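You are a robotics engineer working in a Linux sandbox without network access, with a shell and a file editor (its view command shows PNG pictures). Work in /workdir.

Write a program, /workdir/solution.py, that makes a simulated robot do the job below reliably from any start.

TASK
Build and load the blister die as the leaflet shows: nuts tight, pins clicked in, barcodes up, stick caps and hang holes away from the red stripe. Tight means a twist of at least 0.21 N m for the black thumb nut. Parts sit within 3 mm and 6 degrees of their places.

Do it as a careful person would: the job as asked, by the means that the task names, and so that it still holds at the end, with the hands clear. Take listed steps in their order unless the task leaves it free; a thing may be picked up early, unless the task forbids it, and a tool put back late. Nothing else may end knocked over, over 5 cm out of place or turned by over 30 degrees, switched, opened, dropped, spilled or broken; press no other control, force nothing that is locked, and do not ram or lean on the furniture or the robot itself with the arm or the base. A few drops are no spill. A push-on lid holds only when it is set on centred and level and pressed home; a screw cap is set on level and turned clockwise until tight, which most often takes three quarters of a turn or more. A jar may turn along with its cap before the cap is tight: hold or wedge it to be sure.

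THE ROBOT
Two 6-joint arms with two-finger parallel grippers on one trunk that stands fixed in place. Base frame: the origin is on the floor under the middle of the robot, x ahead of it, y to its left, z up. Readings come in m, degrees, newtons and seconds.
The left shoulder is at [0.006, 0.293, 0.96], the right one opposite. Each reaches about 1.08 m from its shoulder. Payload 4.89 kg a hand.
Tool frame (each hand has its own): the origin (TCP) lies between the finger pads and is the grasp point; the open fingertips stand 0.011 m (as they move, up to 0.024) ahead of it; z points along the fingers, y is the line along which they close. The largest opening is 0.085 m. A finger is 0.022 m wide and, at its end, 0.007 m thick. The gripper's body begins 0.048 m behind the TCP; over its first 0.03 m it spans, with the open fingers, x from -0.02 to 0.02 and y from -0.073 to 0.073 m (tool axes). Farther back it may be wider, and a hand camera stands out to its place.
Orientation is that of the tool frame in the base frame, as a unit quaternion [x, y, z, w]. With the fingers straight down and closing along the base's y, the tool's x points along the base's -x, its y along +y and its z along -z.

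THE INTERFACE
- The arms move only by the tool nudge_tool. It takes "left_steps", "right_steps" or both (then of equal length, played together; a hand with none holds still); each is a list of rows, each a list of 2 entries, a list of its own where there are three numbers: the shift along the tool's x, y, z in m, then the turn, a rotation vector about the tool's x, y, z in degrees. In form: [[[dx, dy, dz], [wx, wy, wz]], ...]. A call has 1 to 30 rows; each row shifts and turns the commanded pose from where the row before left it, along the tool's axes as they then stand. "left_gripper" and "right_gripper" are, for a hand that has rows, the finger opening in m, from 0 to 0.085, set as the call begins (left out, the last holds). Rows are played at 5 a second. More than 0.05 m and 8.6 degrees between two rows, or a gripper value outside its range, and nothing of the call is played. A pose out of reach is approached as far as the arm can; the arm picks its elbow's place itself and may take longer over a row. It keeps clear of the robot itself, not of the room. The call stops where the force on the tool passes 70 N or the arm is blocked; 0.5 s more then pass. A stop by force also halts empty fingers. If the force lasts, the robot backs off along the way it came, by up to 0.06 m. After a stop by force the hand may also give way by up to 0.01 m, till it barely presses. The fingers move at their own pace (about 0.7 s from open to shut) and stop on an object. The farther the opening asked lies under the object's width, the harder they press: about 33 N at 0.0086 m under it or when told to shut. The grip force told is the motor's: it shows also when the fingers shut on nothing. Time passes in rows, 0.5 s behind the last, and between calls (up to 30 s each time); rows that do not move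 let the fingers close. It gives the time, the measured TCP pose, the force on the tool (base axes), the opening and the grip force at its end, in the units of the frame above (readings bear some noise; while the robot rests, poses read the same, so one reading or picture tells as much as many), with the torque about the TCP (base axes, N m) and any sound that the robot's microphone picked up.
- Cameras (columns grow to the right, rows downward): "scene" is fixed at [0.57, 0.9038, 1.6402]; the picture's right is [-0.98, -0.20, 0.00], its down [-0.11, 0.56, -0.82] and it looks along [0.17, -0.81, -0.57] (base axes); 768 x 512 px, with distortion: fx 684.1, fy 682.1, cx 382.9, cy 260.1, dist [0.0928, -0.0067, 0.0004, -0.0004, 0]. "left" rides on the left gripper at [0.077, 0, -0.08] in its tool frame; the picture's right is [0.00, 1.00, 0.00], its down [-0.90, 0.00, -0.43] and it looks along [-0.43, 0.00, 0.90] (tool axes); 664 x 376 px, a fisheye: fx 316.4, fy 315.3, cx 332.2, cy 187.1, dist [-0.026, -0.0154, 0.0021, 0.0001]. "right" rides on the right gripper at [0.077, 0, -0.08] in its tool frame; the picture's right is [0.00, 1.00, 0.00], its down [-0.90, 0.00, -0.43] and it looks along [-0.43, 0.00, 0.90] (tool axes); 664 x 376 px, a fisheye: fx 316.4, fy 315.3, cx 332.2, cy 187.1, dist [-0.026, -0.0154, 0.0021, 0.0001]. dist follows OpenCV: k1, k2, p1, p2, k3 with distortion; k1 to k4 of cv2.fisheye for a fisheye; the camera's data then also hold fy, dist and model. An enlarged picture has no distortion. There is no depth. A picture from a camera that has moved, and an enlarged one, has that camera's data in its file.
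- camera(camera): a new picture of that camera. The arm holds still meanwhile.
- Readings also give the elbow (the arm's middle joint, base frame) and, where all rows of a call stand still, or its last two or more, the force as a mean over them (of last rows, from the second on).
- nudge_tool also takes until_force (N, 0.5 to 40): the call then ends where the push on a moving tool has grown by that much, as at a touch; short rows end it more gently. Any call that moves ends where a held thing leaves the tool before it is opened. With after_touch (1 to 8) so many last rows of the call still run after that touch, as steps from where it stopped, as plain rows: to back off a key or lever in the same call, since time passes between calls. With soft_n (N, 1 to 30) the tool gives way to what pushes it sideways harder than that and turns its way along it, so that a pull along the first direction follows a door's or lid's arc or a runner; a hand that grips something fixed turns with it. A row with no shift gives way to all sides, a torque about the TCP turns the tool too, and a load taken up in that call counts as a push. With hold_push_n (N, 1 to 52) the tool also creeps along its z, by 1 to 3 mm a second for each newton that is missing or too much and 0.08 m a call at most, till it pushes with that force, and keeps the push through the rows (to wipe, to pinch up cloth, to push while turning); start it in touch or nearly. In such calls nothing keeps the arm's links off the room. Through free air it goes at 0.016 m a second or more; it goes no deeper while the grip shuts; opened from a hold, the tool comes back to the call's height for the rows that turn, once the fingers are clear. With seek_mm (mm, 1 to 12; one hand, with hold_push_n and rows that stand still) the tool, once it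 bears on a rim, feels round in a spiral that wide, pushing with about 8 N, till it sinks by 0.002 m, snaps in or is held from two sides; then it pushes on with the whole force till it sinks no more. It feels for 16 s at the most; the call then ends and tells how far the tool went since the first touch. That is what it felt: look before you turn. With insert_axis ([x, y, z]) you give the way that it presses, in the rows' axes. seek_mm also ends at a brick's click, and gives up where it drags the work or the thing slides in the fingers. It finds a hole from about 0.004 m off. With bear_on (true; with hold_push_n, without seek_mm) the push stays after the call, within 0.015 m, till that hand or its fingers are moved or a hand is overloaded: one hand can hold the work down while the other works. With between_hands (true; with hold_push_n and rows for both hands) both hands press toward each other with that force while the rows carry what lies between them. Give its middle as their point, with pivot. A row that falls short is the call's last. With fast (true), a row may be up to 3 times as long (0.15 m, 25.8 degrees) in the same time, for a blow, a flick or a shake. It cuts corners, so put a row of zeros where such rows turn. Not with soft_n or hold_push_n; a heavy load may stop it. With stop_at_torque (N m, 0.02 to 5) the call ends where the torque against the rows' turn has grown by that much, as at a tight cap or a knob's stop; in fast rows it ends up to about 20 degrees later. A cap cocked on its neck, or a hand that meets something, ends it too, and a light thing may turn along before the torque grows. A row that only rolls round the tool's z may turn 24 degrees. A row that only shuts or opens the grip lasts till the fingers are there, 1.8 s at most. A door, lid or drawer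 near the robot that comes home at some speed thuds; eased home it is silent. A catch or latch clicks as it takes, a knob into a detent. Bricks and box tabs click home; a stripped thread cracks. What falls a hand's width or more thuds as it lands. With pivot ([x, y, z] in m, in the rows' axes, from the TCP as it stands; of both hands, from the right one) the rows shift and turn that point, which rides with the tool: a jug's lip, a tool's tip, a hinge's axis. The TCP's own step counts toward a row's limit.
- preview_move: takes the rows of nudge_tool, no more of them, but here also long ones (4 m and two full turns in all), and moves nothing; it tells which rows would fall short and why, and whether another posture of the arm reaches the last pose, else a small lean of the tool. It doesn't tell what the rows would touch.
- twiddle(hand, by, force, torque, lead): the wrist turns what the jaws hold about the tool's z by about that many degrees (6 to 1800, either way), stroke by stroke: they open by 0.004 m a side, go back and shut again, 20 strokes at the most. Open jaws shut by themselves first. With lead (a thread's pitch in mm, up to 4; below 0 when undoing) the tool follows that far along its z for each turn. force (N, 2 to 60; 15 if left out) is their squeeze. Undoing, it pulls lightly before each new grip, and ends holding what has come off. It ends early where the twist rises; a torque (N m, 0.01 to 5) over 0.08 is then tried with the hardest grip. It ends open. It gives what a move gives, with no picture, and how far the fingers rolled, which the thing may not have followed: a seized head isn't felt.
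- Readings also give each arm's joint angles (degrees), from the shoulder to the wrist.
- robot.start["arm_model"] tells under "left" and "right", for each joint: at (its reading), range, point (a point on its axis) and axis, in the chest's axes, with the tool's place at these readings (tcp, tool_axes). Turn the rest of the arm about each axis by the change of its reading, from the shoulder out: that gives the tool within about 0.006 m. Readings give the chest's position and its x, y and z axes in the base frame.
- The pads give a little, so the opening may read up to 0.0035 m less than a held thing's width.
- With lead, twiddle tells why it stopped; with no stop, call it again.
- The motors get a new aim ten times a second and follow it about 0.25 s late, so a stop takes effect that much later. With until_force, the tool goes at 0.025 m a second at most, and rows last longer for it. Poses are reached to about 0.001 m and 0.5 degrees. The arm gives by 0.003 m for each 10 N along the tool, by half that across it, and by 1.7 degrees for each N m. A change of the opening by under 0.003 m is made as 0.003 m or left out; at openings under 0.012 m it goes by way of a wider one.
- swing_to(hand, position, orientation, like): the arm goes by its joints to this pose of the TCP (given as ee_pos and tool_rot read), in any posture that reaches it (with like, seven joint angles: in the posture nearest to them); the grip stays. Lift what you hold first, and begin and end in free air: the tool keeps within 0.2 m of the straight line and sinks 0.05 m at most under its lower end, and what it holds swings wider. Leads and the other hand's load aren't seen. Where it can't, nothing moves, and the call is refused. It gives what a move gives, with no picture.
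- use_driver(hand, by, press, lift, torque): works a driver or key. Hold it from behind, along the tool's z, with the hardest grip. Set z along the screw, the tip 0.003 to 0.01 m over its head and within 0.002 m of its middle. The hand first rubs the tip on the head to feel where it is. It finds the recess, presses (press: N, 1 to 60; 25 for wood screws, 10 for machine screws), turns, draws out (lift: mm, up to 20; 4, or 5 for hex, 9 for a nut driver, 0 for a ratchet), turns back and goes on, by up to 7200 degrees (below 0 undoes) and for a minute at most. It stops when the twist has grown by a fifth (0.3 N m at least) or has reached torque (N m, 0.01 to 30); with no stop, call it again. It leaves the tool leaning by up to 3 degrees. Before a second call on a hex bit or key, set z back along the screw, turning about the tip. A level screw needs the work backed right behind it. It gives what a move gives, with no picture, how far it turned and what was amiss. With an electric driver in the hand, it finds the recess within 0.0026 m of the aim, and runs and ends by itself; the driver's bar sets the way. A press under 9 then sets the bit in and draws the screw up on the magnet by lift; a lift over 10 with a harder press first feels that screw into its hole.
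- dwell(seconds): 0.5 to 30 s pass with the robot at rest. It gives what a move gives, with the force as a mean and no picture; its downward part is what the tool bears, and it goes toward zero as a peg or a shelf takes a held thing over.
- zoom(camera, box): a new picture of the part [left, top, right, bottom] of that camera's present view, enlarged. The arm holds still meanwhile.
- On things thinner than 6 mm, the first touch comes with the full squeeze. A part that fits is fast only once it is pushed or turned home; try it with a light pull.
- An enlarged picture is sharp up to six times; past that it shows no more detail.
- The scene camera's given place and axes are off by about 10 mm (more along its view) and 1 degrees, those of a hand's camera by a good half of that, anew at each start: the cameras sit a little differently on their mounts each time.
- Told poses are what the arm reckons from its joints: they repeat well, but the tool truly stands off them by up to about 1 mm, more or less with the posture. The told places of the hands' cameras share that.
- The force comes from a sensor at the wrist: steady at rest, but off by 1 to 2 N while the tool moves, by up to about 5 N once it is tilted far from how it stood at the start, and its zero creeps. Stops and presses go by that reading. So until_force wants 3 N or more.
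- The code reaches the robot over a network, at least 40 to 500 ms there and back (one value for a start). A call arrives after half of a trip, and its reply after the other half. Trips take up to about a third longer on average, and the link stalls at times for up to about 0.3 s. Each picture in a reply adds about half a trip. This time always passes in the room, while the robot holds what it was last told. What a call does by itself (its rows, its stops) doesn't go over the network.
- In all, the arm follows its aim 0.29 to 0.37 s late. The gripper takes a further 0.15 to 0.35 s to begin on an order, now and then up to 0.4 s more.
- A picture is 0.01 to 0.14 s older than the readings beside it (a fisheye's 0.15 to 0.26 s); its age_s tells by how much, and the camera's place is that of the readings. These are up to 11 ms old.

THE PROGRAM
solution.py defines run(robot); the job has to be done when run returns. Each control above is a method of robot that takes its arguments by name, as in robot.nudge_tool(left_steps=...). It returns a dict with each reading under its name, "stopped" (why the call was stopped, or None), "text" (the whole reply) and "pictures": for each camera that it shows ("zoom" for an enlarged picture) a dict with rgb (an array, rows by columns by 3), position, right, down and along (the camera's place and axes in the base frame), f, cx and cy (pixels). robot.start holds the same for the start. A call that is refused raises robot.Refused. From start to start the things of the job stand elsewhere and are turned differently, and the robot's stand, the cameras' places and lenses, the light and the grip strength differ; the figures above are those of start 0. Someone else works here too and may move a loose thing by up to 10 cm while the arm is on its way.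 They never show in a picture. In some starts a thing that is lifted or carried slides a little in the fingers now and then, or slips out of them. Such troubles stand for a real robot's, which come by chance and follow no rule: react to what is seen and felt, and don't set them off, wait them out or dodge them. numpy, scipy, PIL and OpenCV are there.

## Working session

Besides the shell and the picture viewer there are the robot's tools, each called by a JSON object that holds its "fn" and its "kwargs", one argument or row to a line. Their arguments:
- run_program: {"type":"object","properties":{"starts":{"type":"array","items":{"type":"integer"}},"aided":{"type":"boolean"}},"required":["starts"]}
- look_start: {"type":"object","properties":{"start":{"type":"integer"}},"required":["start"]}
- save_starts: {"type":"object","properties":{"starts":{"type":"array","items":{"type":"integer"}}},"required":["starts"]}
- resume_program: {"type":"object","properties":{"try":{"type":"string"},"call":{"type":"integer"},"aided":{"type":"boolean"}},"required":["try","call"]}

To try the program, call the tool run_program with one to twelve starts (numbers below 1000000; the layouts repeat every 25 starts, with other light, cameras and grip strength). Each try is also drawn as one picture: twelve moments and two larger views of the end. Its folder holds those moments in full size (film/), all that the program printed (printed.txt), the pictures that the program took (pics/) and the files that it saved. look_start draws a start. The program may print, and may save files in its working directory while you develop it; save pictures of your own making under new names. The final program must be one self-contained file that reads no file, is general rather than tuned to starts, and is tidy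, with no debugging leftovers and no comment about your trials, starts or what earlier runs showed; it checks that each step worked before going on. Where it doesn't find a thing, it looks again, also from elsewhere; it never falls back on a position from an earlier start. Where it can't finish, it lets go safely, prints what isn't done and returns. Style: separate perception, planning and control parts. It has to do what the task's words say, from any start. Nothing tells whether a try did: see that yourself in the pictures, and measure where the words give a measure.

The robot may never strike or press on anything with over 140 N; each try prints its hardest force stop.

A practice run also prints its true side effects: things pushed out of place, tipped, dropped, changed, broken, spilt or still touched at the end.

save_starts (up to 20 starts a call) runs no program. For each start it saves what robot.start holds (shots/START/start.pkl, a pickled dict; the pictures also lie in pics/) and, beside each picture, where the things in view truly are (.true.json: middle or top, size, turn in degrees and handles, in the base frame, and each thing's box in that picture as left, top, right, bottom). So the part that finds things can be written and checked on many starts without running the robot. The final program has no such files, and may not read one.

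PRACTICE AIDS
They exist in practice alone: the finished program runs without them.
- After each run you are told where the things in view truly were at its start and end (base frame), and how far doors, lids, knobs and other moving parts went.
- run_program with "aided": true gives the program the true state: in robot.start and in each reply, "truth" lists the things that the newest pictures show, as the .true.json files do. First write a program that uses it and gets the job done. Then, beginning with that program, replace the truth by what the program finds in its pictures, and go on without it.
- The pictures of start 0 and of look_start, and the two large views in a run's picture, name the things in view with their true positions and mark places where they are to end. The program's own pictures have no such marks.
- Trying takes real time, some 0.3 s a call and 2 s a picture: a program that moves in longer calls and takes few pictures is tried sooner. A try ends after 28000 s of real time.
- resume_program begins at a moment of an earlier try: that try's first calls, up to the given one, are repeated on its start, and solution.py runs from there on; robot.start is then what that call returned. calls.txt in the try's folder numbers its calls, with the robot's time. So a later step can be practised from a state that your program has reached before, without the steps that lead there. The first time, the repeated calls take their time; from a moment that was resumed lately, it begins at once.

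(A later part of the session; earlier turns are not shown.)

```bash
cd /workdir/dev/src; cat 50_kin.py 55_grips.py 57_relay.py 60_paths.py
```

```text
# ----------------------------------------------------------------------------
# Planning: reach
# ----------------------------------------------------------------------------

class Reach:
    """Closed-form reach of one arm."""
    STRETCH, FOLD, ROLL_LIMIT, WRIST_BEND = 0.817, 0.25, 175.0, 0.42
    WRIST_ASIDE, WRIST_AHEAD, TOOL_LENGTH = 0.134, 0.100, 0.242
    HOUSINGS = Solid.of((mm(-160, -42, -42), mm(50, 42, 42)), (mm(-145, -60, -45), mm(-55, 190, 45)))

    def __init__(self, start, side):
        self.sign = 1.0 if side == "right" else -1.0
        self.base = np.array(start["arm_model"][side]["point"][0]) + start["chest position"]

    def wrist(self, tool):
        """The wrist's middle, the direction of the link that leads to it, and the arm's bearing."""
        middle = tool.p - self.TOOL_LENGTH * tool.R[:, 2]
        aside = np.degrees(np.arcsin(min(1.0, self.WRIST_ASIDE / np.hypot(*(middle - self.base)[:2]))))
        swing = bearing(middle - self.base) - self.sign * aside
        return middle, unit(cross(tool.R[:, 2], heading(swing + 90))), swing

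    def solve(self, tool):
        """Shoulder-to-forearm-end distance, the wrist's roll (counter-clockwise from above), the arm's bearing."""
        middle, link, swing = self.wrist(tool)
        line, ahead = middle - self.WRIST_AHEAD * link - self.base, -tool.R[:, 0]
        roll = np.degrees(np.arctan2(cross(ahead, link) @ tool.R[:, 2], link @ ahead))
        return np.hypot(line @ heading(swing), line[2]), roll, swing

    def with_wrist(self, body, tool):
        """A body that rides with the tool, set at that pose; with the wrist's housings if they come low."""
        if tool.lean < 35:
            return body.at(tool)
        middle, link, swing = self.wrist(tool)
        inward = -self.sign * heading(swing + 90)
        housings = self.HOUSINGS.at(Pose(middle, np.stack([link, inward, cross(link, inward)], 1)))
        return Solid.union([body.at(tool), housings])

    def margin(self, tool):
        """How far the pose lies inside the arm's reach; negative outside it, past the wrist's stop or straight."""
        stretch, roll, swing = self.solve(tool)
        bend = np.linalg.norm(cross(tool.R[:, 2], heading(swing + 90)))
        return min(self.STRETCH - stretch, stretch - self.FOLD, (self.ROLL_LIMIT - abs(roll)) * 2 * MM,
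                   (bend - self.WRIST_BEND) * 0.2)

    def split(self, tool):
        """An orientation as a lean from straight down and a yaw that doesn't wrap at the wrist's stop."""
        axis = tool.R[:, 2]
        hinge = cross(-UP, axis)
        lean = hinge / max(np.linalg.norm(hinge), 1e-9) * np.degrees(np.arctan2(np.linalg.norm(hinge), -axis[2]))
        yaw = bearing((turn(-lean) @ tool.R @ HAND_DOWN)[:, 0])
        _, roll, swing = self.solve(tool)
        return lean, swing + roll + wrap(yaw - swing - roll)

    def line(self, start, end, shift, angle):
        """Poses along a straight move in steps of at most this size, turning the way round that the wrist allows."""
        (lean0, yaw0), (lean1, yaw1) = self.split(start), self.split(end)
        least = max(start.gap(end)[0] / shift, np.hypot(np.linalg.norm(lean1 - lean0), yaw1 - yaw0) / angle)
        for steps in count(int(least) + 1):
            poses = [Pose(start.p + t * (end.p - start.p),
                          turn(lean0 + t * (lean1 - lean0)) @ spin(yaw0 + t * (yaw1 - yaw0)) @ HAND_DOWN)
                     for t in np.arange(1, steps + 1) / steps]
            if all(a.gap(b)[1] <= angle for a, b in zip([start] + poses, poses)):
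                return poses

# ----------------------------------------------------------------------------
# Planning: grips
# ----------------------------------------------------------------------------

PLAY = 6 * MM                   # how much wider than a part the fingers stand before they shut and after they let go
HOVER = 60 * MM                 # how high over a grip the hand looks, and how far it then moves straight down and up
LAST_LOOK = 25 * MM             # the height of its last look on the way down
CAMERA = mm(77, 0, -80)


@dataclass(frozen=True, eq=False)
class Grip:
    tool: Pose                  # in the part's frame
    width: float                # of the part between the pads
    shut: float                 # the opening asked for while it is held
    cost: float
    exact: bool = True          # otherwise it only serves to lay the part somewhere else
    grounded: bool = False      # whether the fingertips go down till they touch what the part lies on


def pinch(point, depth, width, yaw, tilt):
    """The tool pose whose pads are centred on a level line through `point` and reach `depth` below it."""
    side, slope = np.sign(tilt), np.radians(abs(tilt))
    chord = min(0.022 / np.cos(slope), depth / max(np.sin(slope) * np.cos(slope), 1e-9))
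    top = vec(0.011 * side, 0, fingertip(width) - depth / np.cos(slope))
    on_pad = top + chord / 2 * vec(-side * np.cos(slope), 0, np.sin(slope))
    return hand_pose(point, yaw, tilt) @ Pose(-on_pad, np.eye(3))


def pinches(width, squeeze, points, depths, yaws, tilts, **traits):
    """Grips in all combinations; lengths are in mm, and each table maps its choices to their costs."""
    return [Grip(pinch(mm(*point), depth * MM, width * MM, yaw, tilt), width * MM, (width - squeeze) * MM,
                 points[point] + depths[depth] + yaws[yaw] + tilts[tilt], **traits)
            for point, depth, yaw, tilt in product(points, depths, yaws, tilts)]


def along(z, costs):
    """Points on a part's length at height `z`, to either side of its middle."""
    return {(side * x, 0, z): cost for x, cost in costs.items() for side in (1, -1)}


def racking_grips():
    """Grips on a lying pin that leave most of its shank free."""
    grips = pinches(11.8, 11, {(0, 0, 0): 0}, {5.9: 0}, {180: 0}, {12: 0.2, 16: 0, 20: 0.2, 24: 0.8}, grounded=True)
    starts = [Solid.of(*hand_boxes(grip.width)[:1]).at(grip.tool).corners[:, 0].min() for grip in grips]
    return [replace(grip, tool=grip.tool.shifted(vec(-2.5 * MM - start, 0, 0))) for grip, start in zip(grips, starts)]


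def skew_grips():
    """Grips on a lying pin at any angle, which get it away from a wall."""
    grips, corners = [], np.concatenate([PIN_HEAD, PIN_SHANK]) / MM
    for yaw in (yaw for yaw in np.arange(0, 360, 7.5) if yaw % 15 == 0 or abs(wrap(yaw, 180)) > 60):
        ahead, across = heading(yaw), heading(yaw + 90)
        low, high = (corners @ across).min(), (corners @ across).max()
        skew = abs(wrap(yaw, 180))
        middle = (low + high) / 2 * across + 5.4 * ahead[0] * ahead
        points = {tuple(middle + shift * ahead): 1 + abs(shift) / 4 + (2.5 if 0 < skew < 80 else skew / 60)
                  for shift in (0, -3, 3, -5.5, 5.5, -7.5, 7.5)}
        grips += pinches(high - low, high - low - 0.8, points, {5.9: 0}, {yaw: 0}, SLANTS, exact=False, grounded=True)
    return grips


EITHER_WAY = {0: 0, 180: 0}
SLANTS = {tilt: abs(tilt) / 20 for tilt in (0, 10, -10, 20, -20, 28, -30, -40)}
GRIPS = {
    RISER: pinches(24, 12, along(-12, {0: 0, 20: 1.5}), {7: 0, -2: 2}, EITHER_WAY, SLANTS),
    BOARD: pinches(35.6, 12, {(7, 0, -5): 0}, {3.5: 0}, EITHER_WAY, SLANTS),
    NUT: pinches(28, 12, {(0, 0, -8): 0, (0, 0, -2): 2}, {4.5: 0}, {0: 0}, SLANTS),
    STANDING_PIN: pinches(11.8, 11, {(0, 0, 8): 0}, {5: 0}, {0: 0}, SLANTS),
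    STRAY_PIN: skew_grips(),
    STICK: pinches(24, 4, {(0, 0, 0): 0}, {3.5: 0}, EITHER_WAY, SLANTS),
    BLISTER: pinches(50, 6, along(-0.5, {0: 0, 15: 1}), {6.5: 0}, EITHER_WAY, SLANTS),
    CARD: pinches(58, 2.2, along(-0.3, {0: 0, 15: 1, 26: 2.5}), {5.5: 0}, EITHER_WAY, SLANTS),
}
GRIPS[PIN] = racking_grips() + GRIPS[STRAY_PIN]
# The shut fingertips on a standing pin's flat tip.
PRESSES = [Grip(hand_pose(mm(0, 0, 18.8 + 3.2 * np.tan(np.radians(abs(tilt)))), 0, tilt).backed(fingertip(0.0)),
                0.0, 0.0, 5 * cost) for tilt, cost in SLANTS.items()]


def likenesses(kind, pose):
    """The poses at which a part can be handled as if it were at `pose`, each with the cost of doing so."""
    if kind is STICK:
        return [(pose @ Pose(vec(0, 0, 0), turn(vec(roll, 0, 0))), abs(roll) / 14) for roll in (0, 10, -10, 20, -20)]
    if kind is STRAY_PIN:
        return [(Pose.level(*pose(PIN_MIDDLE), pose.yaw) @ Pose.level(*-PIN_MIDDLE), 0.0)]
    upright = kind.period == 0 or abs(pose.R[2, 0]) > 0.9
    return [(Pose(pose.p, spin(yaw) @ pose.R), 0.0) for yaw in range(0, 360, 12 if upright else kind.period)]


def way_out(kind, pose, obstacles):
    """The least shift that gets a flat part out from under what overhangs it; none if nothing does."""
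    solid = kind.solid.at(pose)
    roof = obstacles.above(solid.corners[:, 2].max())
    column = solid.grown(UP * HOVER / 2).shifted(UP * HOVER / 2)
    if not kind.small and column.clearance(roof) < 2 * MM:
        shifts = sorted(product(range(5, 50, 5), range(0, 360, 30)), key=lambda s: s[0] + abs(wrap(s[1], 180)) / 10)
        for shift in (distance * MM * heading(pose.yaw + angle) + UP * 3 * MM for distance, angle in shifts):
            if column.shifted(shift).clearance(roof) > 4 * MM and solid.shifted(shift).clearance(obstacles) > 2 * MM:
                return shift
    return vec(0, 0, 0)


@dataclass(frozen=True, eq=False)
class Stance:
    """A grip on a part that stands at `pose`, from where it can rise after the shift `exit`."""
    grip: Grip
    pose: Pose
    exit: np.ndarray
    cost: float

    @property
    def tool(self):
        return self.pose @ self.grip.tool


class Site:
    """A place of a part, with the ways in which one arm can hold it there. Some parts may be thought away."""

    def __init__(self, reach, world, kind, pose, *without, grips=None):
        self.reach, self.kind, self.pose = reach, kind, pose
        self.table, self.obstacles = world.table, world.obstacles(*without).near(pose.p, 0.5)
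        self.grips = sorted(grips or GRIPS[kind], key=lambda grip: grip.cost)
        self.poses, self.exit, self.known = likenesses(kind, pose), way_out(kind, pose, self.obstacles), {}

    @classmethod
    def source(cls, reach, world, part, *without, grips=None):
        return cls(reach, world, part.kind, part.pose, part, *without, grips=grips)

    @classmethod
    def seat(cls, reach, world, kind, pose):
        return cls(reach, world, kind, pose, grips=[grip for grip in GRIPS[kind] if grip.exact])

    def stance(self, grip):
        """The cheapest stance with this grip, or None."""
        if grip not in self.known:
            self.known[grip] = next(self.stances(grip), None)
        return self.known[grip]

    def first_stance(self):
        """The cheapest stance with the cheapest grip that has one, or None."""
        return next(filter(None, map(self.stance, self.grips)), None)

    def stances(self, grip):
        """The stances with this grip from which the hand can rise, the cheapest first."""
        hand, clear = Solid.of(*hand_boxes(grip.width + PLAY)), []
        for stance in sorted(self.within_reach(grip), key=lambda stance: stance.cost):
            while clear and clear[0].cost <= stance.cost:
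                yield clear.pop(0)
            gap = self.gap(hand, stance)
            if gap > 0.8 * MM:
                blind = self.obstacles.hides(stance.pose.p + UP * 4 * MM, stance.tool.raised(LAST_LOOK)(CAMERA))
                clear.append(replace(stance, cost=stance.cost + max(0.0, 2 - gap / (3 * MM)) + 1.5 * blind))
                clear.sort(key=lambda stance: stance.cost)
        yield from clear

    @property
    def rises(self):
        """Where the hand gets to, from a stance, on its way down and up."""
        starts = [vec(0, 0, 0)] + [self.exit] * bool(self.exit.any())
        return [start + UP * rise for rise in (0, HOVER, HOVER / 3) for start in starts]

    def within_reach(self, grip):
        for pose, cost in self.poses:
            tool = pose @ grip.tool
            margin = min(self.reach.margin(tool.shifted(rise)) for rise in self.rises)
            if margin > 3 * MM:
                roll = abs(self.reach.solve(tool)[1])
                yield Stance(grip, pose, self.exit, cost + roll / 180 + max(0.0, 1 - margin / (25 * MM)))

    def gap(self, hand, stance):
        """The least gap to other things on the way to and from a stance; 0 if the table is in the way."""
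        hand, gap = self.reach.with_wrist(hand, stance.tool.raised(stance.grip.grounded * MM)), 1.0
        if hand.clearance(self.table) < 0.8 * MM:
            return 0.0
        for rise in self.rises:
            if gap > 0:
                gap = min(gap, hand.shifted(rise).clearance(self.obstacles))
        return gap


@dataclass(frozen=True, eq=False)
class Transfer:
    """One arm takes a part at one site and sets it down at another."""
    pick: Stance
    target: Site
    cost: float


def plan_transfer(source, target, failed=()):
    """The cheapest transfer between two sites of one arm, or None; grips that have failed cost more."""
    best, shared = None, set(source.grips)
    for grip in (grip for grip in target.grips if grip in shared):
        if best and grip.cost >= best.cost:
            break
        first, second = sorted((source, target), key=lambda site: grip not in site.known)
        if first.stance(grip) and second.stance(grip):
            pick, place = source.stance(grip), target.stance(grip)
            transfer = Transfer(pick, target, grip.cost + pick.cost + place.cost + failed.count(grip))
            if not best or transfer.cost < best.cost:
                best = transfer
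    return best


# ----------------------------------------------------------------------------
# Planning: handing a part on by way of the table, and clearing the way to it
# ----------------------------------------------------------------------------

def table_places(world, part):
    """Poses on the bare table for a part, the handiest first."""
    kind, obstacles = part.kind.family, world.obstacles(part)
    side = np.sign(world.die.inv(part.pose.p)[1])
    spots = [mm(x, y, 0) for x in range(-200, 120, 25) for y in range(-500, 501, 25)]
    spots.sort(key=lambda spot: np.linalg.norm(spot - mm(-150, 200 * side, 0)))
    yaws = sorted(range(-180, 180, 30), key=abs) if kind.period else [0]
    on_table = world.table.grown(mm(-30, -150, 100))
    for spot in spots:
        middle = world.die(spot) * vec(1, 1, 0) + UP * (TABLE + kind.height)
        if obstacles.distance(middle) > 30 * MM and on_table.distance(middle) < -min(kind.solid.halves[0, 0], 0.03):
            for pose in (Pose(middle, world.die.R @ spin(yaw)) for yaw in yaws if -90 <= yaw < 90 or kind.period > 180):
                if kind.solid.at(pose).clearance(obstacles) > 12 * MM:
                    yield pose


def block_places(world, card):
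    """Poses for a card on a card block, as it can't be taken up from the bare table; the nearest first."""
    obstacles = world.obstacles(card)
    blocks = [block for block in world.fixtures[1:] if len(block.middles) == 1]
    for block in sorted(blocks, key=lambda block: block.distance(card.pose.p)):
        middle = Pose(block.middles[0], block.axes[0]).at_height(world.heights(CARD)[0])
        for x, yaw in product((0, 18, -18, 35, -35), sorted(range(-180, 180, 30), key=abs)):
            pose = middle @ Pose.level(x * MM, 0, 0, yaw)
            if CARD.solid.at(pose.raised(5 * MM)).clearance(obstacles) > 4 * MM:
                yield pose


def plan_relay(reaches, world, part, onward, keep_clear=Solid.of(), tries=150):
    """The stop to which some arm can take a part so that the first arm can go on from there; or None.

    `onward` gives the first arm's plan from a stop, or None."""
    kind = part.kind.family
    able = [source for source in (Site.source(reach, world, part) for reach in reaches) if source.first_stance()]
    places = (block_places if kind is CARD else table_places)(world, part)
    plans = []
    for pose in islice((pose for pose in places if kind.solid.at(pose).clearance(keep_clear) > 0), tries * bool(able)):
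        stops = {reach: Site(reach, world, kind, pose, part) for reach in reaches}
        plan = None if stops[reaches[0]].exit.any() else onward(stops[reaches[0]])
        for source in able if plan else []:
            if transfer := plan_transfer(source, stops[source.reach], part.failed):
                plans.append((transfer.cost + plan.cost, stops[source.reach]))
        if len(plans) >= 12:
            break
    return min(plans, key=lambda plan: plan[0])[1] if plans else None


def plan_clearance(reaches, world, part):
    """A loose neighbour that keeps the hands from a part, and a stop for it out of the way; or None."""
    room = part.solid.grown(mm(27, 27, 60))
    neighbours = [other for other in world.loose(*LOOSE_KINDS, STRAY_PIN)
                  if other is not part and other.solid.clearance(room) < 28 * MM]
    neighbours.sort(key=lambda other: other.solid.clearance(part.solid))
    for other in neighbours:
        if any(Site.source(reach, world, part, other).first_stance() for reach in reaches):
            if stop := plan_relay(reaches, world, other, Site.first_stance, room):
                return other, stop
    return None


def plan_errand(reaches, world, parts, targets):
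    """Which part to take next and where to: one of `parts` to a target or to a stop, or one in the way; or None.

    What has fallen on the die has to go first. Then the easiest goes, but for pins beside the rack, which get hard
    to reach as it fills."""
    def onward(source, failed=()):
        return next(filter(None, (plan_transfer(source, target, failed) for target in targets)), None)

    def rank(part):
        from_rack = np.linalg.norm(world.die(RACK_HOLES) - part.pose.p, axis=1).min()
        return not (part.kind.family is PIN and from_rack < 90 * MM), direct[part].cost if direct[part] else np.inf

    parts = [part for part in parts if world.has_fallen_on_die(part)] or parts
    direct = {part: onward(Site.source(reaches[0], world, part), part.failed) for part in parts}
    for part in sorted(parts, key=rank):
        if target := direct[part].target if direct[part] else plan_relay(reaches, world, part, onward):
            return part, target
    return next(filter(None, (plan_clearance(reaches, world, part) for part in parts)), None)


# ----------------------------------------------------------------------------
# Planning: views and routes
# ----------------------------------------------------------------------------

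CRUISE = TABLE + 95 * MM        # nothing of an empty hand comes lower than this on a longer move
LOW_CRUISE = TABLE + 50 * MM    # nor of a loaded one, which keeps low so that a slip does no harm


def view_of(reach, lens, world, target, yaw, slant, distance):
    """A tool pose from which the camera faces `target`, leaning outward as far as the reach needs; or None."""
    hinge = np.cross(-UP, unit((target - reach.base) * vec(1, 1, 0)))
    hand = Solid.of(*hand_boxes(0.085))
    for lean in range(0, 60, 5):
        tool = Pose(vec(0, 0, 0), turn(hinge * lean) @ hand_pose(target, yaw, slant).R)
        tool = tool.shifted(target - (tool @ lens.mount)(UP * distance))
        if (reach.margin(tool) > 10 * MM and hand.at(tool).corners[:, 2].min() > CRUISE - 10 * MM
                and hand.at(tool).clearance(world.backdrop) > 15 * MM):
            return tool
    return None


def line_is_clear(reach, body, room, start, end, gap):
    """Whether a straight move stays within reach and keeps `gap` from the room, or what its ends leave of it."""
    gap = min(gap, *(reach.with_wrist(body, pose).clearance(room) - 2 * MM for pose in (start, end)))
    margin = min(0.0, reach.margin(start), reach.margin(end)) - 1 * MM
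    return all(reach.margin(pose) > margin and reach.with_wrist(body, pose).clearance(room) > gap
               for pose in reach.line(start, end, 20 * MM, 6.0))


def routes(reach, world, body, start, end, loaded):
    """Lists of waypoints that take `body`, given in the tool frame, from start to end by a clear way."""
    def waypoint(pose, lift, pull):
        """Above a pose and nearer to the robot; a load stays over the table."""
        if loaded:
            pull = np.clip(world.die.inv(pose.p)[0] + 190 * MM, 0.0, pull)
        lift += max(0.0, floor - body.at(pose).corners[:, 2].min())
        return pose.shifted(UP * lift + pull * unit((reach.base - pose.p) * vec(1, 1, 0)))

    room, floor = Solid.union([world.table, world.obstacles()]), LOW_CRUISE if loaded else CRUISE
    distance, angle = start.gap(end)
    if distance < 50 * MM and angle < 30 and line_is_clear(reach, body, room, start, end, 10 * MM):
        yield [end]
    for lift, pull in sorted(product((0, 0.025, 0.05, 0.08, 0.12), (0, 0.03, 0.07, 0.15)), key=sum):
        waypoints = [start, waypoint(start, lift, pull), waypoint(end, lift, pull), end]
        lowest = min(body.at(pose).corners[:, 2].min() for pose in reach.line(*waypoints[1:3], 40 * MM, 10.0))
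        if (lowest > floor - 10 * MM and min(reach.margin(pose) for pose in waypoints[1:3]) > 0
                and all(line_is_clear(reach, body, room, a, b, 15 * MM) for a, b in zip(waypoints, waypoints[1:]))):
            yield waypoints[1:]
```

```bash
cd /workdir/dev/src; cat 70_control.py 72_bench.py
```

```text
# ----------------------------------------------------------------------------
# Control: one arm
# ----------------------------------------------------------------------------

class Trouble(Exception):
    """A step went wrong in a way that another attempt may mend."""


class OutOfReach(Trouble):
    """No attempt can succeed while things lie as they do."""


class Arm:
    """One arm with its gripper and camera."""
    ROW_TIME, ROW_SHIFT, ROW_TURN, ROW_ROLL, ROWS = 0.2, 0.048, 8.4, 23.0, 30

    def __init__(self, robot, side):
        self.robot, self.side = robot, side
        self.reach, self.lens = Reach(robot.start, side), Lens(robot.start, side)
        self.reply = robot.start
        self.aim, self.sounds = self.pose, []

    def read(self, name):
        return self.reply[f"{self.side}_{name}"]

    @property
    def pose(self):
        return Pose(np.array(self.read("ee_pos")), Rotation.from_quat(self.read("tool_rot")).as_matrix())

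    @property
    def opening(self):
        return self.read("grip_width")

    @property
    def force(self):
        return np.array(self.read("wrist_force"))

    @property
    def twist(self):
        return self.read("ft_torque")[2]

    @property
    def holding(self):
        return self.read("finger_force") > 1.0 and self.opening > 4 * MM

    def call(self, control, **arguments):
        try:
            reply = getattr(self.robot, control)(**arguments)
        except self.robot.Refused as refusal:
            raise Trouble(f"the robot refused: {refusal}") from refusal
        self.sounds += [line for line in reply["text"].splitlines() if line.startswith("heard")]
        return reply

    def steps(self, poses):
        """The rows that lead from the present aim through these poses, as a call's argument."""
        steps = [a.inv @ b for a, b in zip([self.aim] + poses, poses)]
        return {self.side + "_steps": [[step.p.tolist(), turn_of(step.R).round(6).tolist()] for step in steps]}

    def play(self, poses, opening=None, rest=0, **options):
        """Runs through the poses, one a row; returns why it was stopped, or None."""
        poses = list(poses)
        poses += (poses[-1:] or [self.aim]) * rest
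        while poses:
            batch, poses = poses[:self.ROWS], poses[self.ROWS:]
            arguments = self.steps(batch)
            if opening is not None:
                arguments[self.side + "_gripper"], opening = float(np.clip(opening, 0.0, 0.085)), None
            self.reply = self.call("nudge_tool", **arguments, **options)
            self.aim = batch[-1]
            if self.reply["stopped"] or "hold_push_n" in options:
                self.aim = self.pose
                return self.reply["stopped"]
        return None

    def rows(self, start, waypoints, speed):
        poses = [start]
        for waypoint in waypoints:
            if max(poses[-1].gap(waypoint)) > 1e-5:
                poses += self.reach.line(poses[-1], waypoint, min(self.ROW_SHIFT, speed * self.ROW_TIME), self.ROW_TURN)
        return poses[1:]

    def can_follow(self, waypoints):
        """Whether the robot finds this way within its reach."""
        rows = self.rows(self.aim, waypoints, 1.0)
        rows = rows[::-1 - len(rows) // (self.ROWS + 1)][::-1]
        return not rows or "every row is in reach" in self.call("preview_move", **self.steps(rows))["text"]

    def move(self, *waypoints, speed=0.24, **options):
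        """Moves through free air."""
        if stopped := self.play(self.rows(self.aim, waypoints, speed), **options):
            raise Trouble(f"the {self.side} arm was {stopped}")
        distance, angle = self.pose.gap(self.aim)
        if distance > 10 * MM or angle > 6:
            self.aim = self.pose
            raise Trouble(f"the {self.side} arm fell short of its aim")

    def settle(self, tool, tolerance=0.25 * MM, speed=0.08):
        """Moves to a pose and works off what the joints fall short of it."""
        self.move(tool, speed=speed, rest=1)
        for _ in range(3):
            miss = self.pose.p - tool.p
            self.aim = self.pose
            if np.linalg.norm(miss * vec(1, 1, 0.4)) < tolerance and self.pose.gap(tool)[1] < 0.2:
                break
            self.move(tool, rest=1)

    def feel_down(self, tool, force, speed=0.025):
        """Goes down to a pose unless it meets this force first; returns how far above the pose it ended."""
        self.play(self.rows(self.aim, [tool], speed), until_force=force)
        return self.pose.p[2] - tool.p[2]

    def seek(self, push, width):
        """Presses straight down and feels round for a hole."""
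        self.play([], rest=3, hold_push_n=push, seek_mm=width / MM, insert_axis=(self.aim.R.T @ -UP).tolist())

    def rise(self, height):
        """Goes straight up, slowly at first, as far as the arm gets."""
        self.move(self.aim.raised(min(height, 15 * MM)), speed=0.05)
        self.play(self.rows(self.aim, [self.aim.raised(max(0.0, height - 15 * MM))], 0.12), rest=2)
        self.aim = self.aim if self.pose.gap(self.aim)[0] < 10 * MM else self.pose

    def set_fingers(self, opening):
        self.play([], opening, rest=1)

    def roll(self, angle, sink=0.0, **options):
        """Turns about the tool's axis, clockwise from behind, and goes along it by `sink`."""
        rows = max(1, int(np.ceil(abs(angle) / self.ROW_ROLL)))
        shares = np.arange(1, rows + 1) / rows
        return self.play([self.aim @ Pose(UP * sink * t, spin(angle * t)) for t in shares], **options)

    def look(self, points=None):
        """An enlarged picture round `points`; without them, the widest square one."""
        least = self.lens.size[1] if points is None else 56
        points = (self.aim @ self.lens.mount)(UP) if points is None else points
        reply = self.call("zoom", camera=self.side, box=self.lens.box_round(self.aim, points, least))
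        return Picture(reply["pictures"]["zoom"], self.lens, self.opening)

# ----------------------------------------------------------------------------
# Control: both arms at the table, and looking round
# ----------------------------------------------------------------------------

@dataclass(eq=False)
class Load:
    """A part in a hand."""
    part: Part
    grip: Grip
    held: Pose                  # the part's pose in the tool frame
    origin: Pose                # where it was taken from
    target: Site


class Bench:
    """One arm works at a time while the other is parked; the right one builds."""

    def __init__(self, robot):
        self.right, self.left = Arm(robot, "right"), Arm(robot, "left")
        self.arm, self.load, self.world = self.right, None, None

    @staticmethod
    def parking(arm):
        return hand_pose(vec(0.5, -0.5 * arm.reach.sign, 1.05))

    def park(self):
        self.travel(self.parking(self.arm), 0.085)

    def use(self, arm):
        if arm is not self.arm:
            self.park()
            self.arm = arm

    def use_for(self, place):
        self.use(self.left if self.world.die.inv(place)[1] > 0.3 else self.right)

    def try_travel(self, tool, opening=None, beyond=()):
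        """Takes the working hand to a pose by a clear route that can go on to those `beyond`, if there is one."""
        arm, load = self.arm, self.load
        body = [Solid.of(*hand_boxes(max(arm.opening, opening or 0)))]
        body += [load.part.kind.solid.at(load.held)] if load else []
        for waypoints in islice(routes(arm.reach, self.world, Solid.union(body), arm.aim, tool, bool(load)), 5):
            if arm.can_follow([*waypoints, *beyond]):
                arm.move(*waypoints, speed=0.14 if load else 0.24, opening=opening, rest=2)
                return True
        return False

    def travel(self, tool, opening=None):
        if not self.try_travel(tool, opening):
            raise Trouble("there is no clear way for the hand")

    def face(self, target, yaw=0, slant=-10, distance=0.34):
        """Turns the working camera on a place; returns whether it could."""
        tool = view_of(self.arm.reach, self.arm.lens, self.world, target, yaw, slant, distance)
        try:
            return tool is not None and self.try_travel(tool, 0.085)
        except Trouble:
            return False

    def close_look(self, kind, pose):
        margin = 25 * MM if kind.small else 10 * MM
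        return self.arm.look(kind.solid.at(pose).grown(margin * vec(1, 1, 0)).corners)


class Scout:
    """Looks round with the hand cameras and keeps the world up to date."""
    FIRST_VIEWS = [(0.82, -0.2), (0.72, -0.3), (0.8, -0.05), (0.8, -0.45), (0.65, -0.1)]
    # Views are given by yaw, slant and distance.
    CALIBRATION_VIEWS = [(0, -20, 0.34), (0, 0, 0.23), (80, 0, 0.23), (80, -10, 0.32), (150, 0, 0.28),
                         (-100, -10, 0.32), (-100, 0, 0.23)]
    CLOSE_VIEWS = [(0, 0, 0.22), (100, 0, 0.22), (-100, 0, 0.22), (0, -25, 0.22)]
    ROUND_VIEWS = [(0, -10, 0.3), (100, -10, 0.25), (-100, -10, 0.25)]
    SEARCH_VIEWS = [(0, -10, 0.26), (100, 5, 0.26), (-100, 5, 0.26)]

    def __init__(self, bench):
        self.bench = bench

    @property
    def world(self):
        return self.bench.world

    def survey(self):
        """Calibrates both cameras and maps the table."""
        bench = self.bench
        bench.use(bench.right)
        bench.world = World(self.locate_die())
        die, pictures = self.calibrate(0, 0.0)
        bench.world = World(die)
        pictures += self.sweep([(-130, 0), (-130, -240), (-130, -480), (110, -480), (110, -240), (110, 0)])
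        bench.use(bench.left)
        left_side = self.sweep([(-130, 400), (-130, 220), (110, 400), (110, 220)])
        bench.left.lens.balance(left_side[0])
        self.calibrate(-40, 0.03)
        for picture in (pictures + left_side) * 2:
            self.world.observe(picture, LOOSE_KINDS)
            picture.cache.clear()
        self.world.map_backdrop(pictures + left_side)

    def locate_die(self):
        left, right = self.bench.left, self.bench.right
        left.move(self.bench.parking(left))
        for x, y in self.FIRST_VIEWS:
            right.move(hand_pose(vec(x, y, 1.04), 0, -10), opening=0.085, rest=2)
            picture = right.look()
            right.lens.balance(picture)
            if die := find_die(picture):
                return die
        raise Trouble("the base plate is not to be seen")

    def calibrate(self, yaw, farther):
        """Finds the working camera's mount, and the die's place, from several looks at the die."""
        arm, die, pictures = self.bench.arm, self.world.die, []
        for turn_on in (0, 25, -25):
            pictures += [arm.look() for view_yaw, slant, distance in self.CALIBRATION_VIEWS
                         if self.bench.face(die(mm(-38, 0, 0)), yaw + turn_on + view_yaw, slant, distance + farther)]
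            arm.lens.mount = arm.lens.told
            pose, misfit = calibrate(arm.lens, pictures, die, DIE.outline)
            if misfit < 1.2:
                return pose, pictures
        raise Trouble(f"the {arm.side} camera's pictures of the base plate don't agree")

    def sweep(self, spots):
        pictures = [self.bench.arm.look() for x, y in spots if self.bench.face(self.world.die(mm(x, y, -12)))]
        if not pictures:
            raise Trouble("the table can't be looked over")
        return pictures

    def scan(self, kind, looks):
        """Looks at places from given views till one more part of a kind is known; returns whether it is."""
        bench, world, examined = self.bench, self.world, []
        wanted = world.missing(kind) - 1
        for spot, view in looks:
            bench.use_for(spot)
            if bench.face(spot, *view):
                picture = bench.arm.look()
                world.observe(picture, PLAIN_KINDS)
                for line in world.unexplained_brass(picture) if kind.family is PIN else []:
                    if world.missing(kind) > wanted and sum(crosses(line, other) for other in examined) < 2:
                        examined.append(line)
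                        self.examine(line)
            if world.missing(kind) <= wanted:
                return True
        return False

    def examine(self, line):
        """Looks closely, from several sides, at what may be a pin on a line of sight."""
        spot = next((point for point in line if self.world.opaque().distance(point) > 4 * MM), line[0])
        region = Solid.of((spot - mm(35, 35, 5), spot + mm(35, 35, 20))).corners
        pictures = [self.bench.arm.look(region) for view in self.CLOSE_VIEWS if self.bench.face(spot, *view)]
        self.world.locate_pin(line, pictures)

    def round_loss(self, kind):
        """The looks at the place where a part of a kind was lost, if one was."""
        lost = self.world.lost.get(kind.family)
        return [] if lost is None else [(vec(*lost[:2], TABLE), view) for view in self.ROUND_VIEWS]

    def search(self, kind):
        """Looks from where one was lost to all over the table, till one more part of a kind is known."""
        near = self.world.lost.get(kind.family, self.world.die.p)
        spots = [self.world.die(mm(x, y, -12)) for x in (-160, -30, 100) for y in range(-540, 460, 140)]
        spots.sort(key=lambda spot: np.linalg.norm(spot - near))
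        if not self.scan(kind, self.round_loss(kind) + [(spot, view) for view in self.SEARCH_VIEWS for spot in spots]):
            raise OutOfReach(f"a {kind.family.name} is not to be found")

    def miss(self, part):
        """Forgets a part that isn't where it should be, and looks round that place."""
        arm = self.bench.arm
        self.world.forget(part)
        arm.rise(max(0.0, TABLE + 0.09 - arm.aim.p[2]))
        if self.world.missing(part.kind) > 0:
            self.scan(part.kind, self.round_loss(part.kind))

    def inspect(self, part):
        """Brings a part's pose up to date from where the hand stands; returns whether it is still there."""
        picture = self.bench.close_look(part.kind, part.pose)
        fit = self.world.refit(picture, part)
        if fit.sight < 0.4:
            return True
        if fit.share > part.kind.good:
            part.pose, part.grain = fit.pose, self.world.grain(picture, fit.pose)
            return True
        self.miss(part)
        return False

    def sits(self, part):
        """Whether a part is at its noted place; looks from other sides before it says no."""
        for view in [None] + self.CLOSE_VIEWS:
            if view is None or self.bench.face(part.pose.p, *view):
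                fit = self.world.refit(self.bench.close_look(part.kind, part.pose), part)
                distance, angle = fit.pose.gap(part.pose)
                if fit.merit > 0.5 and distance < (6 if part.kind is STICK else 3) * MM and angle < 5:
                    return True
        return False

    def confirm(self, *parts):
        """Makes sure that parts are at their noted places."""
        for part in parts:
            self.bench.use_for(part.pose.p)
            if not self.sits(part):
                self.miss(part)
                raise Trouble(f"a {part.kind.name} doesn't sit where it should")
```

```bash
cd /workdir/dev/src; cat 75_handling.py 80_job.py
```

```text
# ----------------------------------------------------------------------------
# Control: carrying parts
# ----------------------------------------------------------------------------

class Carrier:
    """Takes parts up, carries them and sets them down."""
    PROBES = [(0, 0), (1.6, 0), (-1.6, 0), (0, 1.6), (0, -1.6), (3.2, 0), (-3.2, 0)]

    def __init__(self, bench, scout):
        self.bench, self.scout = bench, scout

    @property
    def world(self):
        return self.bench.world

    @property
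    def arm(self):
        return self.bench.arm

    def fetch(self, kind, *goals):
        """Gets a part into the right hand so that it can be set at one of the goals."""
        reaches = [self.bench.right.reach, self.bench.left.reach]
        kinds = [kind] + [STRAY_PIN] * (kind is PIN)
        if not self.world.loose(*kinds):
            self.scout.search(kind)
        for _ in range(10):
            if not self.world.loose(*kinds):
                break
            targets = [Site.seat(reaches[0], self.world, kind, goal) for goal in goals]
            errand = plan_errand(reaches, self.world, self.world.loose(*kinds), targets)
            if errand is None:
                self.scout.confirm(*self.world.loose(*kinds))
                raise OutOfReach(f"no {kind.name} can be reached")
            if self.take(*errand):
                if errand[1] in targets:
                    return
                self.lay_down().failed.clear()
        raise Trouble(f"no {kind.name} could be taken")

    def line_up(self, part, target):
        """Hovers over a part and looks again till the plan to take it to `target` holds; None if it no longer does."""
        for looks in range(5):
            transfer = plan_transfer(Site.source(target.reach, self.world, part), target, part.failed)
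            if transfer is None:
                return None
            above = transfer.pick.tool.raised(HOVER)
            distance, angle = above.gap(self.arm.aim)
            if looks and distance < 15 * MM and angle < 25:
                return transfer.pick
            if not self.bench.try_travel(above, transfer.pick.grip.width + PLAY, [transfer.pick.tool]):
                part.failed.append(transfer.pick.grip)
                return None
            if not self.scout.inspect(part):
                return None
        return None

    def take(self, part, target):
        """Takes a part in a grip that gets it to `target`; returns False if it has to be planned anew."""
        self.bench.use(self.bench.right if target.reach is self.bench.right.reach else self.bench.left)
        stance = self.line_up(part, target)
        if stance is None:
            return False
        arm, tool, grip, seen = self.arm, stance.tool, stance.grip, part.pose
        arm.move(tool.raised(HOVER - 10 * MM), opening=grip.width + PLAY)
        arm.settle(tool.raised(LAST_LOOK), 0.5 * MM)
        if not self.scout.inspect(part):
            return False
        if part.pose.gap(seen)[0] > 2.5 * MM or part.pose.gap(seen)[1] > 10:
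            arm.rise(HOVER - LAST_LOOK)
            return False
        part.failed.append(grip)
        self.shut_on(part, stance)
        place = stance.pose.p + part.pose.p - seen.p + UP * (arm.pose.p[2] - tool.p[2]) * grip.grounded
        held = replace(grip.tool.inv, p=arm.pose.inv(place) * vec(1, 0, 1) + grip.tool.inv.p * vec(0, 1, 0))
        origin = stance.pose.shifted(stance.exit * vec(1, 1, 0))
        self.bench.load, part.state = Load(part, grip, held, origin, target), "held"
        if stance.exit.any():
            arm.move(arm.aim.raised(stance.exit[2]), arm.aim.shifted(stance.exit), speed=0.03)
        arm.rise(HOVER)
        self.check_load()
        return True

    def shut_on(self, part, stance):
        arm, grip = self.arm, stance.grip
        arm.feel_down(stance.tool.raised(-1.5 * MM * grip.grounded), 5.0)
        if arm.pose.p[2] > stance.tool.p[2] + 2.5 * MM:
            raise Trouble(f"the fingers met something beside a {part.kind.name}")
        arm.set_fingers(grip.shut)
        as_expected = abs(arm.opening - grip.width) < 4 * MM or abs(arm.opening - grip.shut) < 1.5 * MM
        if not arm.holding or grip.exact and not as_expected:
            arm.set_fingers(grip.width + PLAY)
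            self.scout.miss(part)
            raise Trouble(f"the fingers didn't shut on a {part.kind.name} as they should")

    def check_load(self):
        if not self.arm.holding:
            raise Trouble(f"a {self.bench.load.part.kind.name} has slipped out of the fingers")

    def gauge_load(self):
        """Looks how the load sits in the fingers. A lying pin is too small for that, and is felt into its hole."""
        load, kind = self.bench.load, self.bench.load.part.kind
        if load.grip.exact and kind is not PIN:
            picture = self.bench.close_look(kind, self.arm.aim @ load.held)
            squeeze = self.arm.opening / load.grip.width if kind is BLISTER else 1.0
            load.held = picture.tool.inv @ fit_load(picture, kind, picture.tool @ load.held, squeeze)

    def carry(self, height):
        """Brings the load to `height` over its target; returns its pose there and the tool's."""
        load = self.bench.load
        for stance in islice(load.target.stances(load.grip), 5):
            if self.bench.try_travel(stance.tool.raised(height + 15 * MM), beyond=[stance.tool]):
                self.check_load()
                self.gauge_load()
                tool = stance.pose @ load.held.inv
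                self.arm.settle(tool.raised(height))
                self.check_load()
                return stance.pose, tool
        raise Trouble(f"there is no clear way for a {load.part.kind.name}")

    def find_hole(self, tool, entry, inside, force):
        """Lowers a pin from `entry` above a pose, and a little beside it, till it gets within `inside` of it."""
        across = tool.R[:, 1]
        ahead = cross(across, UP)
        for x, y in self.PROBES:
            aim = tool.shifted((x * ahead + y * across) * MM)
            if x or y:
                self.arm.move(self.arm.aim.at_height(tool.p[2] + entry), speed=0.05)
                self.arm.settle(aim.raised(entry))
            height = self.arm.feel_down(aim, force)
            self.check_load()
            if height < inside:
                return True
        return False

    def let_go(self, pose, state):
        """Opens the fingers, notes the part at `pose` and rises to the hover above it."""
        load = self.bench.load
        self.arm.set_fingers(load.grip.width + PLAY)
        load.part.pose, load.part.state, self.bench.load = pose, state, None
        self.arm.rise(HOVER)
        return load.part

    def lay_down(self):
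        """Sets the load down at its target as a loose part."""
        load = self.bench.load
        pose, tool = self.carry(25 * MM)
        if load.target.kind is STANDING_PIN:
            self.find_hole(tool, 11 * MM, 5 * MM, 4.0)
        else:
            self.arm.feel_down(tool, 4.0)
        load.part.kind = load.target.kind
        return self.let_go(pose.levelled, "loose")

    def recover(self):
        """After trouble: puts back what the hand still holds, or frees the hand and looks for what it has lost."""
        arm, load = self.arm, self.bench.load
        arm.play([], rest=2)
        if load and arm.holding:
            arm.rise(max(0.0, min(HOVER, TABLE + 0.13 - arm.aim.p[2])))
            load.target = Site(arm.reach, self.world, load.part.kind, load.origin, load.part)
            self.lay_down()
            return
        if arm.holding:
            arm.set_fingers(arm.opening + PLAY)
        self.bench.load = None
        if load:
            load.part.pose = arm.pose @ load.held
            self.scout.miss(load.part)
        elif self.world:
            arm.rise(max(0.0, min(HOVER, TABLE + 0.13 - arm.aim.p[2])))
            self.world.observe(arm.look(), PLAIN_KINDS)

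    def free_hand(self):
        """Leaves the hand empty, if need be by setting its load down on whatever lies below."""
        with suppress(Trouble):
            self.recover()
        if load := self.bench.load:
            self.arm.feel_down(self.arm.aim.at_height(TABLE), 4.0)
            self.let_go(self.arm.pose @ load.held, "loose")


# ----------------------------------------------------------------------------
# The job
# ----------------------------------------------------------------------------

class Job:
    """The leaflet's steps. The pins lie flat, so each is first stood in the rack and then taken from above."""
    ATTEMPTS = 8
    TIGHT, LEAD = 0.24, 1.25 * MM
    HARDEST_PRESS = 50.0

    def __init__(self, robot):
        self.bench = Bench(robot)
        self.scout = Scout(self.bench)
        self.carrier = Carrier(self.bench, self.scout)
        self.arm = self.bench.right

    @property
    def world(self):
        return self.bench.world

    def seat(self, place, height):
        return self.world.die @ Pose.level(*(place + UP * height * MM))

    def steps(self):
        """Each step's name, its method and its place on the die."""
        groups = [("riser bar", self.set_riser, STUDS), ("nest board", self.set_board, [mm(0, 0, 0)]),
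                  ("thumb nut", self.screw_on_nut, STUDS), ("guide pin", self.click_in_pin, PIN_HOLES),
                  ("blister", self.load_blister, NESTS), ("glue stick", self.load_stick, NESTS),
                  ("card", self.load_card, NESTS)]
        return [(f"{name} {n} of {len(places)}", method, place)
                for name, method, places in groups for n, place in enumerate(places, 1)]

    def work(self):
        """Does the steps in their order till one fails; returns the names of those that aren't done."""
        steps = self.steps()
        if self.persist(self.scout.survey):
            for wanted in range(1, PIN.count + 1):
                if not self.persist(self.rack_pins, wanted):
                    break
            while steps and self.persist(*steps[0][1:]):
                steps.pop(0)
        return [name for name, _, _ in steps]

    def persist(self, action, *arguments):
        """Repeats an action till it has worked; returns whether it has. Either way the hand ends empty."""
        for attempt in range(self.ATTEMPTS):
            try:
                if attempt:
                    self.carrier.recover()
                action(*arguments)
                return True
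            except OutOfReach as trouble:
                print("Giving up:", trouble)
                break
            except Trouble as trouble:
                print("Trying again:", trouble)
        with suppress(Trouble):
            self.carrier.free_hand()
        return False

    def seated(self, kind, seat):
        """The part that is at a seat already, from an earlier attempt or because it has slipped in; or None."""
        self.bench.use(self.arm)
        for part in self.world.parts:
            if part.kind is kind and np.linalg.norm((part.pose.p - seat.p)[:2]) < 3 * MM and part.state == "home":
                return part
        part = Part(kind, seat, state="home")
        if kind.family in self.world.lost and self.world.missing(kind) > 0 and self.scout.sits(part):
            self.world.parts.append(part)
            return part
        return None

    def rack_pins(self, wanted):
        """Stands pins in the rack till so many stand there or in the board, and none lies astray."""
        while sum(part.kind is STANDING_PIN for part in self.world.parts) < wanted or self.world.loose(STRAY_PIN):
            if self.world.loose(PIN, STRAY_PIN):
                self.rack_pin()
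            else:
                self.scout.search(PIN)

    def rack_pin(self):
        taken = Solid.union(part.solid for part in self.world.loose(STANDING_PIN))
        holes = [hole for hole in self.world.die(RACK_HOLES) if taken.distance(hole) > 5 * MM]
        self.carrier.fetch(PIN, *(Pose(hole + UP * 3.5 * MM, PIN_UPRIGHT.R) for hole in holes))
        pose, tool = self.carrier.carry(7 * MM)
        if not self.carrier.find_hole(tool, 7 * MM, 2 * MM, 4.0):
            raise Trouble("a guide pin doesn't find its hole in the rack")
        self.bench.load.part.kind = STANDING_PIN
        pin = self.carrier.let_go(Pose.level(*pose.raised(-3.5 * MM).p), "loose")
        pin.failed.clear()
        self.scout.confirm(pin)

    def thread_on(self, kind, seat, entry):
        """Lowers a part over the studs."""
        self.carrier.fetch(kind, seat)
        _, tool = self.carrier.carry(entry + 3 * MM)
        for _ in range(3):
            height = self.arm.feel_down(tool.raised(-2 * MM), 8.0)
            self.carrier.check_load()
            if height < 5 * MM:
                return self.carrier.let_go(seat, "home")
            self.arm.seek(10.0, 4 * MM)
        raise Trouble(f"a {kind.name} doesn't go over the studs")

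    def set_riser(self, stud):
        seat = self.seat(stud, 24)
        self.scout.confirm(self.seated(RISER, seat) or self.thread_on(RISER, seat, 45 * MM))

    def set_board(self, middle):
        seat = self.seat(middle, 34)
        self.scout.confirm(self.seated(BOARD, seat) or self.thread_on(BOARD, seat, 21 * MM))

    def screw_on_nut(self, stud):
        start, seat = self.seat(stud, 57.6), self.seat(stud, 50)
        self.tighten(self.seated(NUT, start) or self.start_nut(start), seat)

    def start_nut(self, start):
        """Sets a nut on the top of its stud."""
        self.carrier.fetch(NUT, start.raised(3.4 * MM))
        _, tool = self.carrier.carry(3 * MM)
        if self.arm.feel_down(tool.raised(-6 * MM), 5.0) > 4.5 * MM:
            self.arm.seek(6.0, 3 * MM)
        self.carrier.check_load()
        return self.carrier.let_go(start, "home")

    def tighten(self, nut, seat):
        """Runs a nut down in long, light strokes, then draws it up in small steps with a hard grip."""
        arm, light, hard = self.arm, 25 * MM, 16 * MM
        grip = pinch(mm(0, 0, -8), 4.5 * MM, 28 * MM, 0, 0)
        self.bench.travel((nut.pose @ grip).raised(HOVER), 28 * MM + PLAY)
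        arm.settle((nut.pose @ grip).raised(17 * MM))
        if arm.feel_down(nut.pose @ grip, 5.0) > 5 * MM:
            raise Trouble("the fingers don't get round a thumb nut")
        for stroke in range(16):
            self.regrip(nut, light, 150)
            sink = min(self.LEAD * 300 / 360, arm.aim.p[2] - (seat @ grip).p[2])
            resists = arm.roll(300, sink, stop_at_torque=0.08)
            nut.pose = nut.pose.at_height(arm.aim.p[2] - grip.p[2])
            if (resists or stroke > 11) and self.draw_up(self.regrip(nut, hard, 100)):
                break
        else:
            raise Trouble("a thumb nut doesn't get tight")
        arm.set_fingers(28 * MM + PLAY)
        nut.pose = seat
        arm.rise(HOVER)

    def regrip(self, nut, shut, roll):
        """Opens, turns the wrist back to this roll and shuts again; returns the twist read with open fingers."""
        self.arm.set_fingers(28 * MM + PLAY)
        self.arm.roll(self.arm.reach.solve(self.arm.aim)[1] - roll, rest=4)
        idle = self.arm.twist
        self.arm.set_fingers(shut)
        if not self.arm.holding or self.arm.opening < 25.5 * MM:
            self.arm.set_fingers(28 * MM + PLAY)
            self.scout.miss(nut)
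            raise Trouble("a thumb nut isn't on its stud")
        return idle

    def draw_up(self, idle):
        """Turns on in small steps till the readings add up to a twist well over that of a tight nut."""
        excess = 0.0
        for _ in range(40):
            self.arm.roll(3.0, rest=1)
            excess += max(0.0, self.arm.twist - idle - self.TIGHT)
            if excess > 0.2:
                return True
        return False

    def click_in_pin(self, hole):
        seat = self.seat(hole, 34)
        for pin in self.world.loose(STANDING_PIN):
            if pin.pose.gap(seat)[0] < 3 * MM:
                pin.state = "home"
        self.arm.sounds.clear()
        pin = self.seated(STANDING_PIN, seat) or self.start_pin(seat)
        self.press_home(pin)
        self.scout.confirm(pin)

    def start_pin(self, seat):
        """Stands a pin in its hole in the board."""
        self.rack_pins(1 + sum(part.kind is STANDING_PIN and part.state == "home" for part in self.world.parts))
        self.carrier.fetch(STANDING_PIN, seat)
        _, tool = self.carrier.carry(10.5 * MM)
        if not self.carrier.find_hole(tool, 10.5 * MM, 7.2 * MM, 10.0):
            raise Trouble("a guide pin doesn't find its hole in the board")
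        return self.carrier.let_go(seat, "home")

    def press_home(self, pin):
        """Presses on a pin's tip with the shut fingers, harder and harder till it clicks."""
        arm, stance = self.arm, Site.source(self.arm.reach, self.world, pin, grips=PRESSES).first_stance()
        if stance is None:
            raise OutOfReach("a guide pin can't be pressed")
        tool = stance.tool
        self.bench.travel(tool.raised(30 * MM), 0.0)
        arm.settle(tool.raised(9 * MM))
        idle = arm.force[2]
        arm.feel_down(tool.raised(-4 * MM), 5.0, speed=0.012)
        for _ in range(12):
            arm.play([arm.aim.raised(-4 * MM)], rest=1)
            height, clicked = arm.pose.p[2] - tool.p[2], any("snap" in sound for sound in arm.sounds)
            if clicked or arm.force[2] - idle > self.HARDEST_PRESS or height < -3 * MM:
                break
        arm.move(arm.aim.at_height(tool.p[2] + 20 * MM), speed=0.05)
        arm.move(tool.raised(HOVER), opening=30 * MM, speed=0.1, rest=2)
        if not clicked and abs(height) > 2 * MM:
            self.scout.confirm(pin)
            raise Trouble("a guide pin doesn't click in")

    def lay_in(self, kind, seat, clear, drop):
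        """Lowers a light part from `clear` above its seat and lets it go from `drop` above it."""
        self.carrier.fetch(kind, seat.raised(drop))
        _, tool = self.carrier.carry(clear - drop)
        if self.arm.feel_down(tool, 3.0) > 3 * MM:
            raise Trouble(f"a {kind.name} doesn't go into its nest")
        return self.carrier.let_go(seat, "home")

    def load_blister(self, nest):
        seat = self.seat(nest, 35)
        self.scout.confirm(self.seated(BLISTER, seat) or self.lay_in(BLISTER, seat, 34 * MM, 7 * MM))

    def load_stick(self, nest):
        seat = self.seat(nest, 16.5)
        self.scout.confirm(self.seated(STICK, seat) or self.lay_in(STICK, seat, 40 * MM, 24 * MM))

    def load_card(self, nest):
        seat = self.seat(nest, 35.8)
        self.scout.confirm(self.seated(CARD, seat) or self.lay_in(CARD, seat, 22 * MM, 6 * MM))


def run(robot):
    job = Job(robot)
    undone = job.work()
    if job.world:
        job.persist(job.bench.park)
    print("Not done: " + ", ".join(undone) if undone else "Done: the die is built and loaded.")
```

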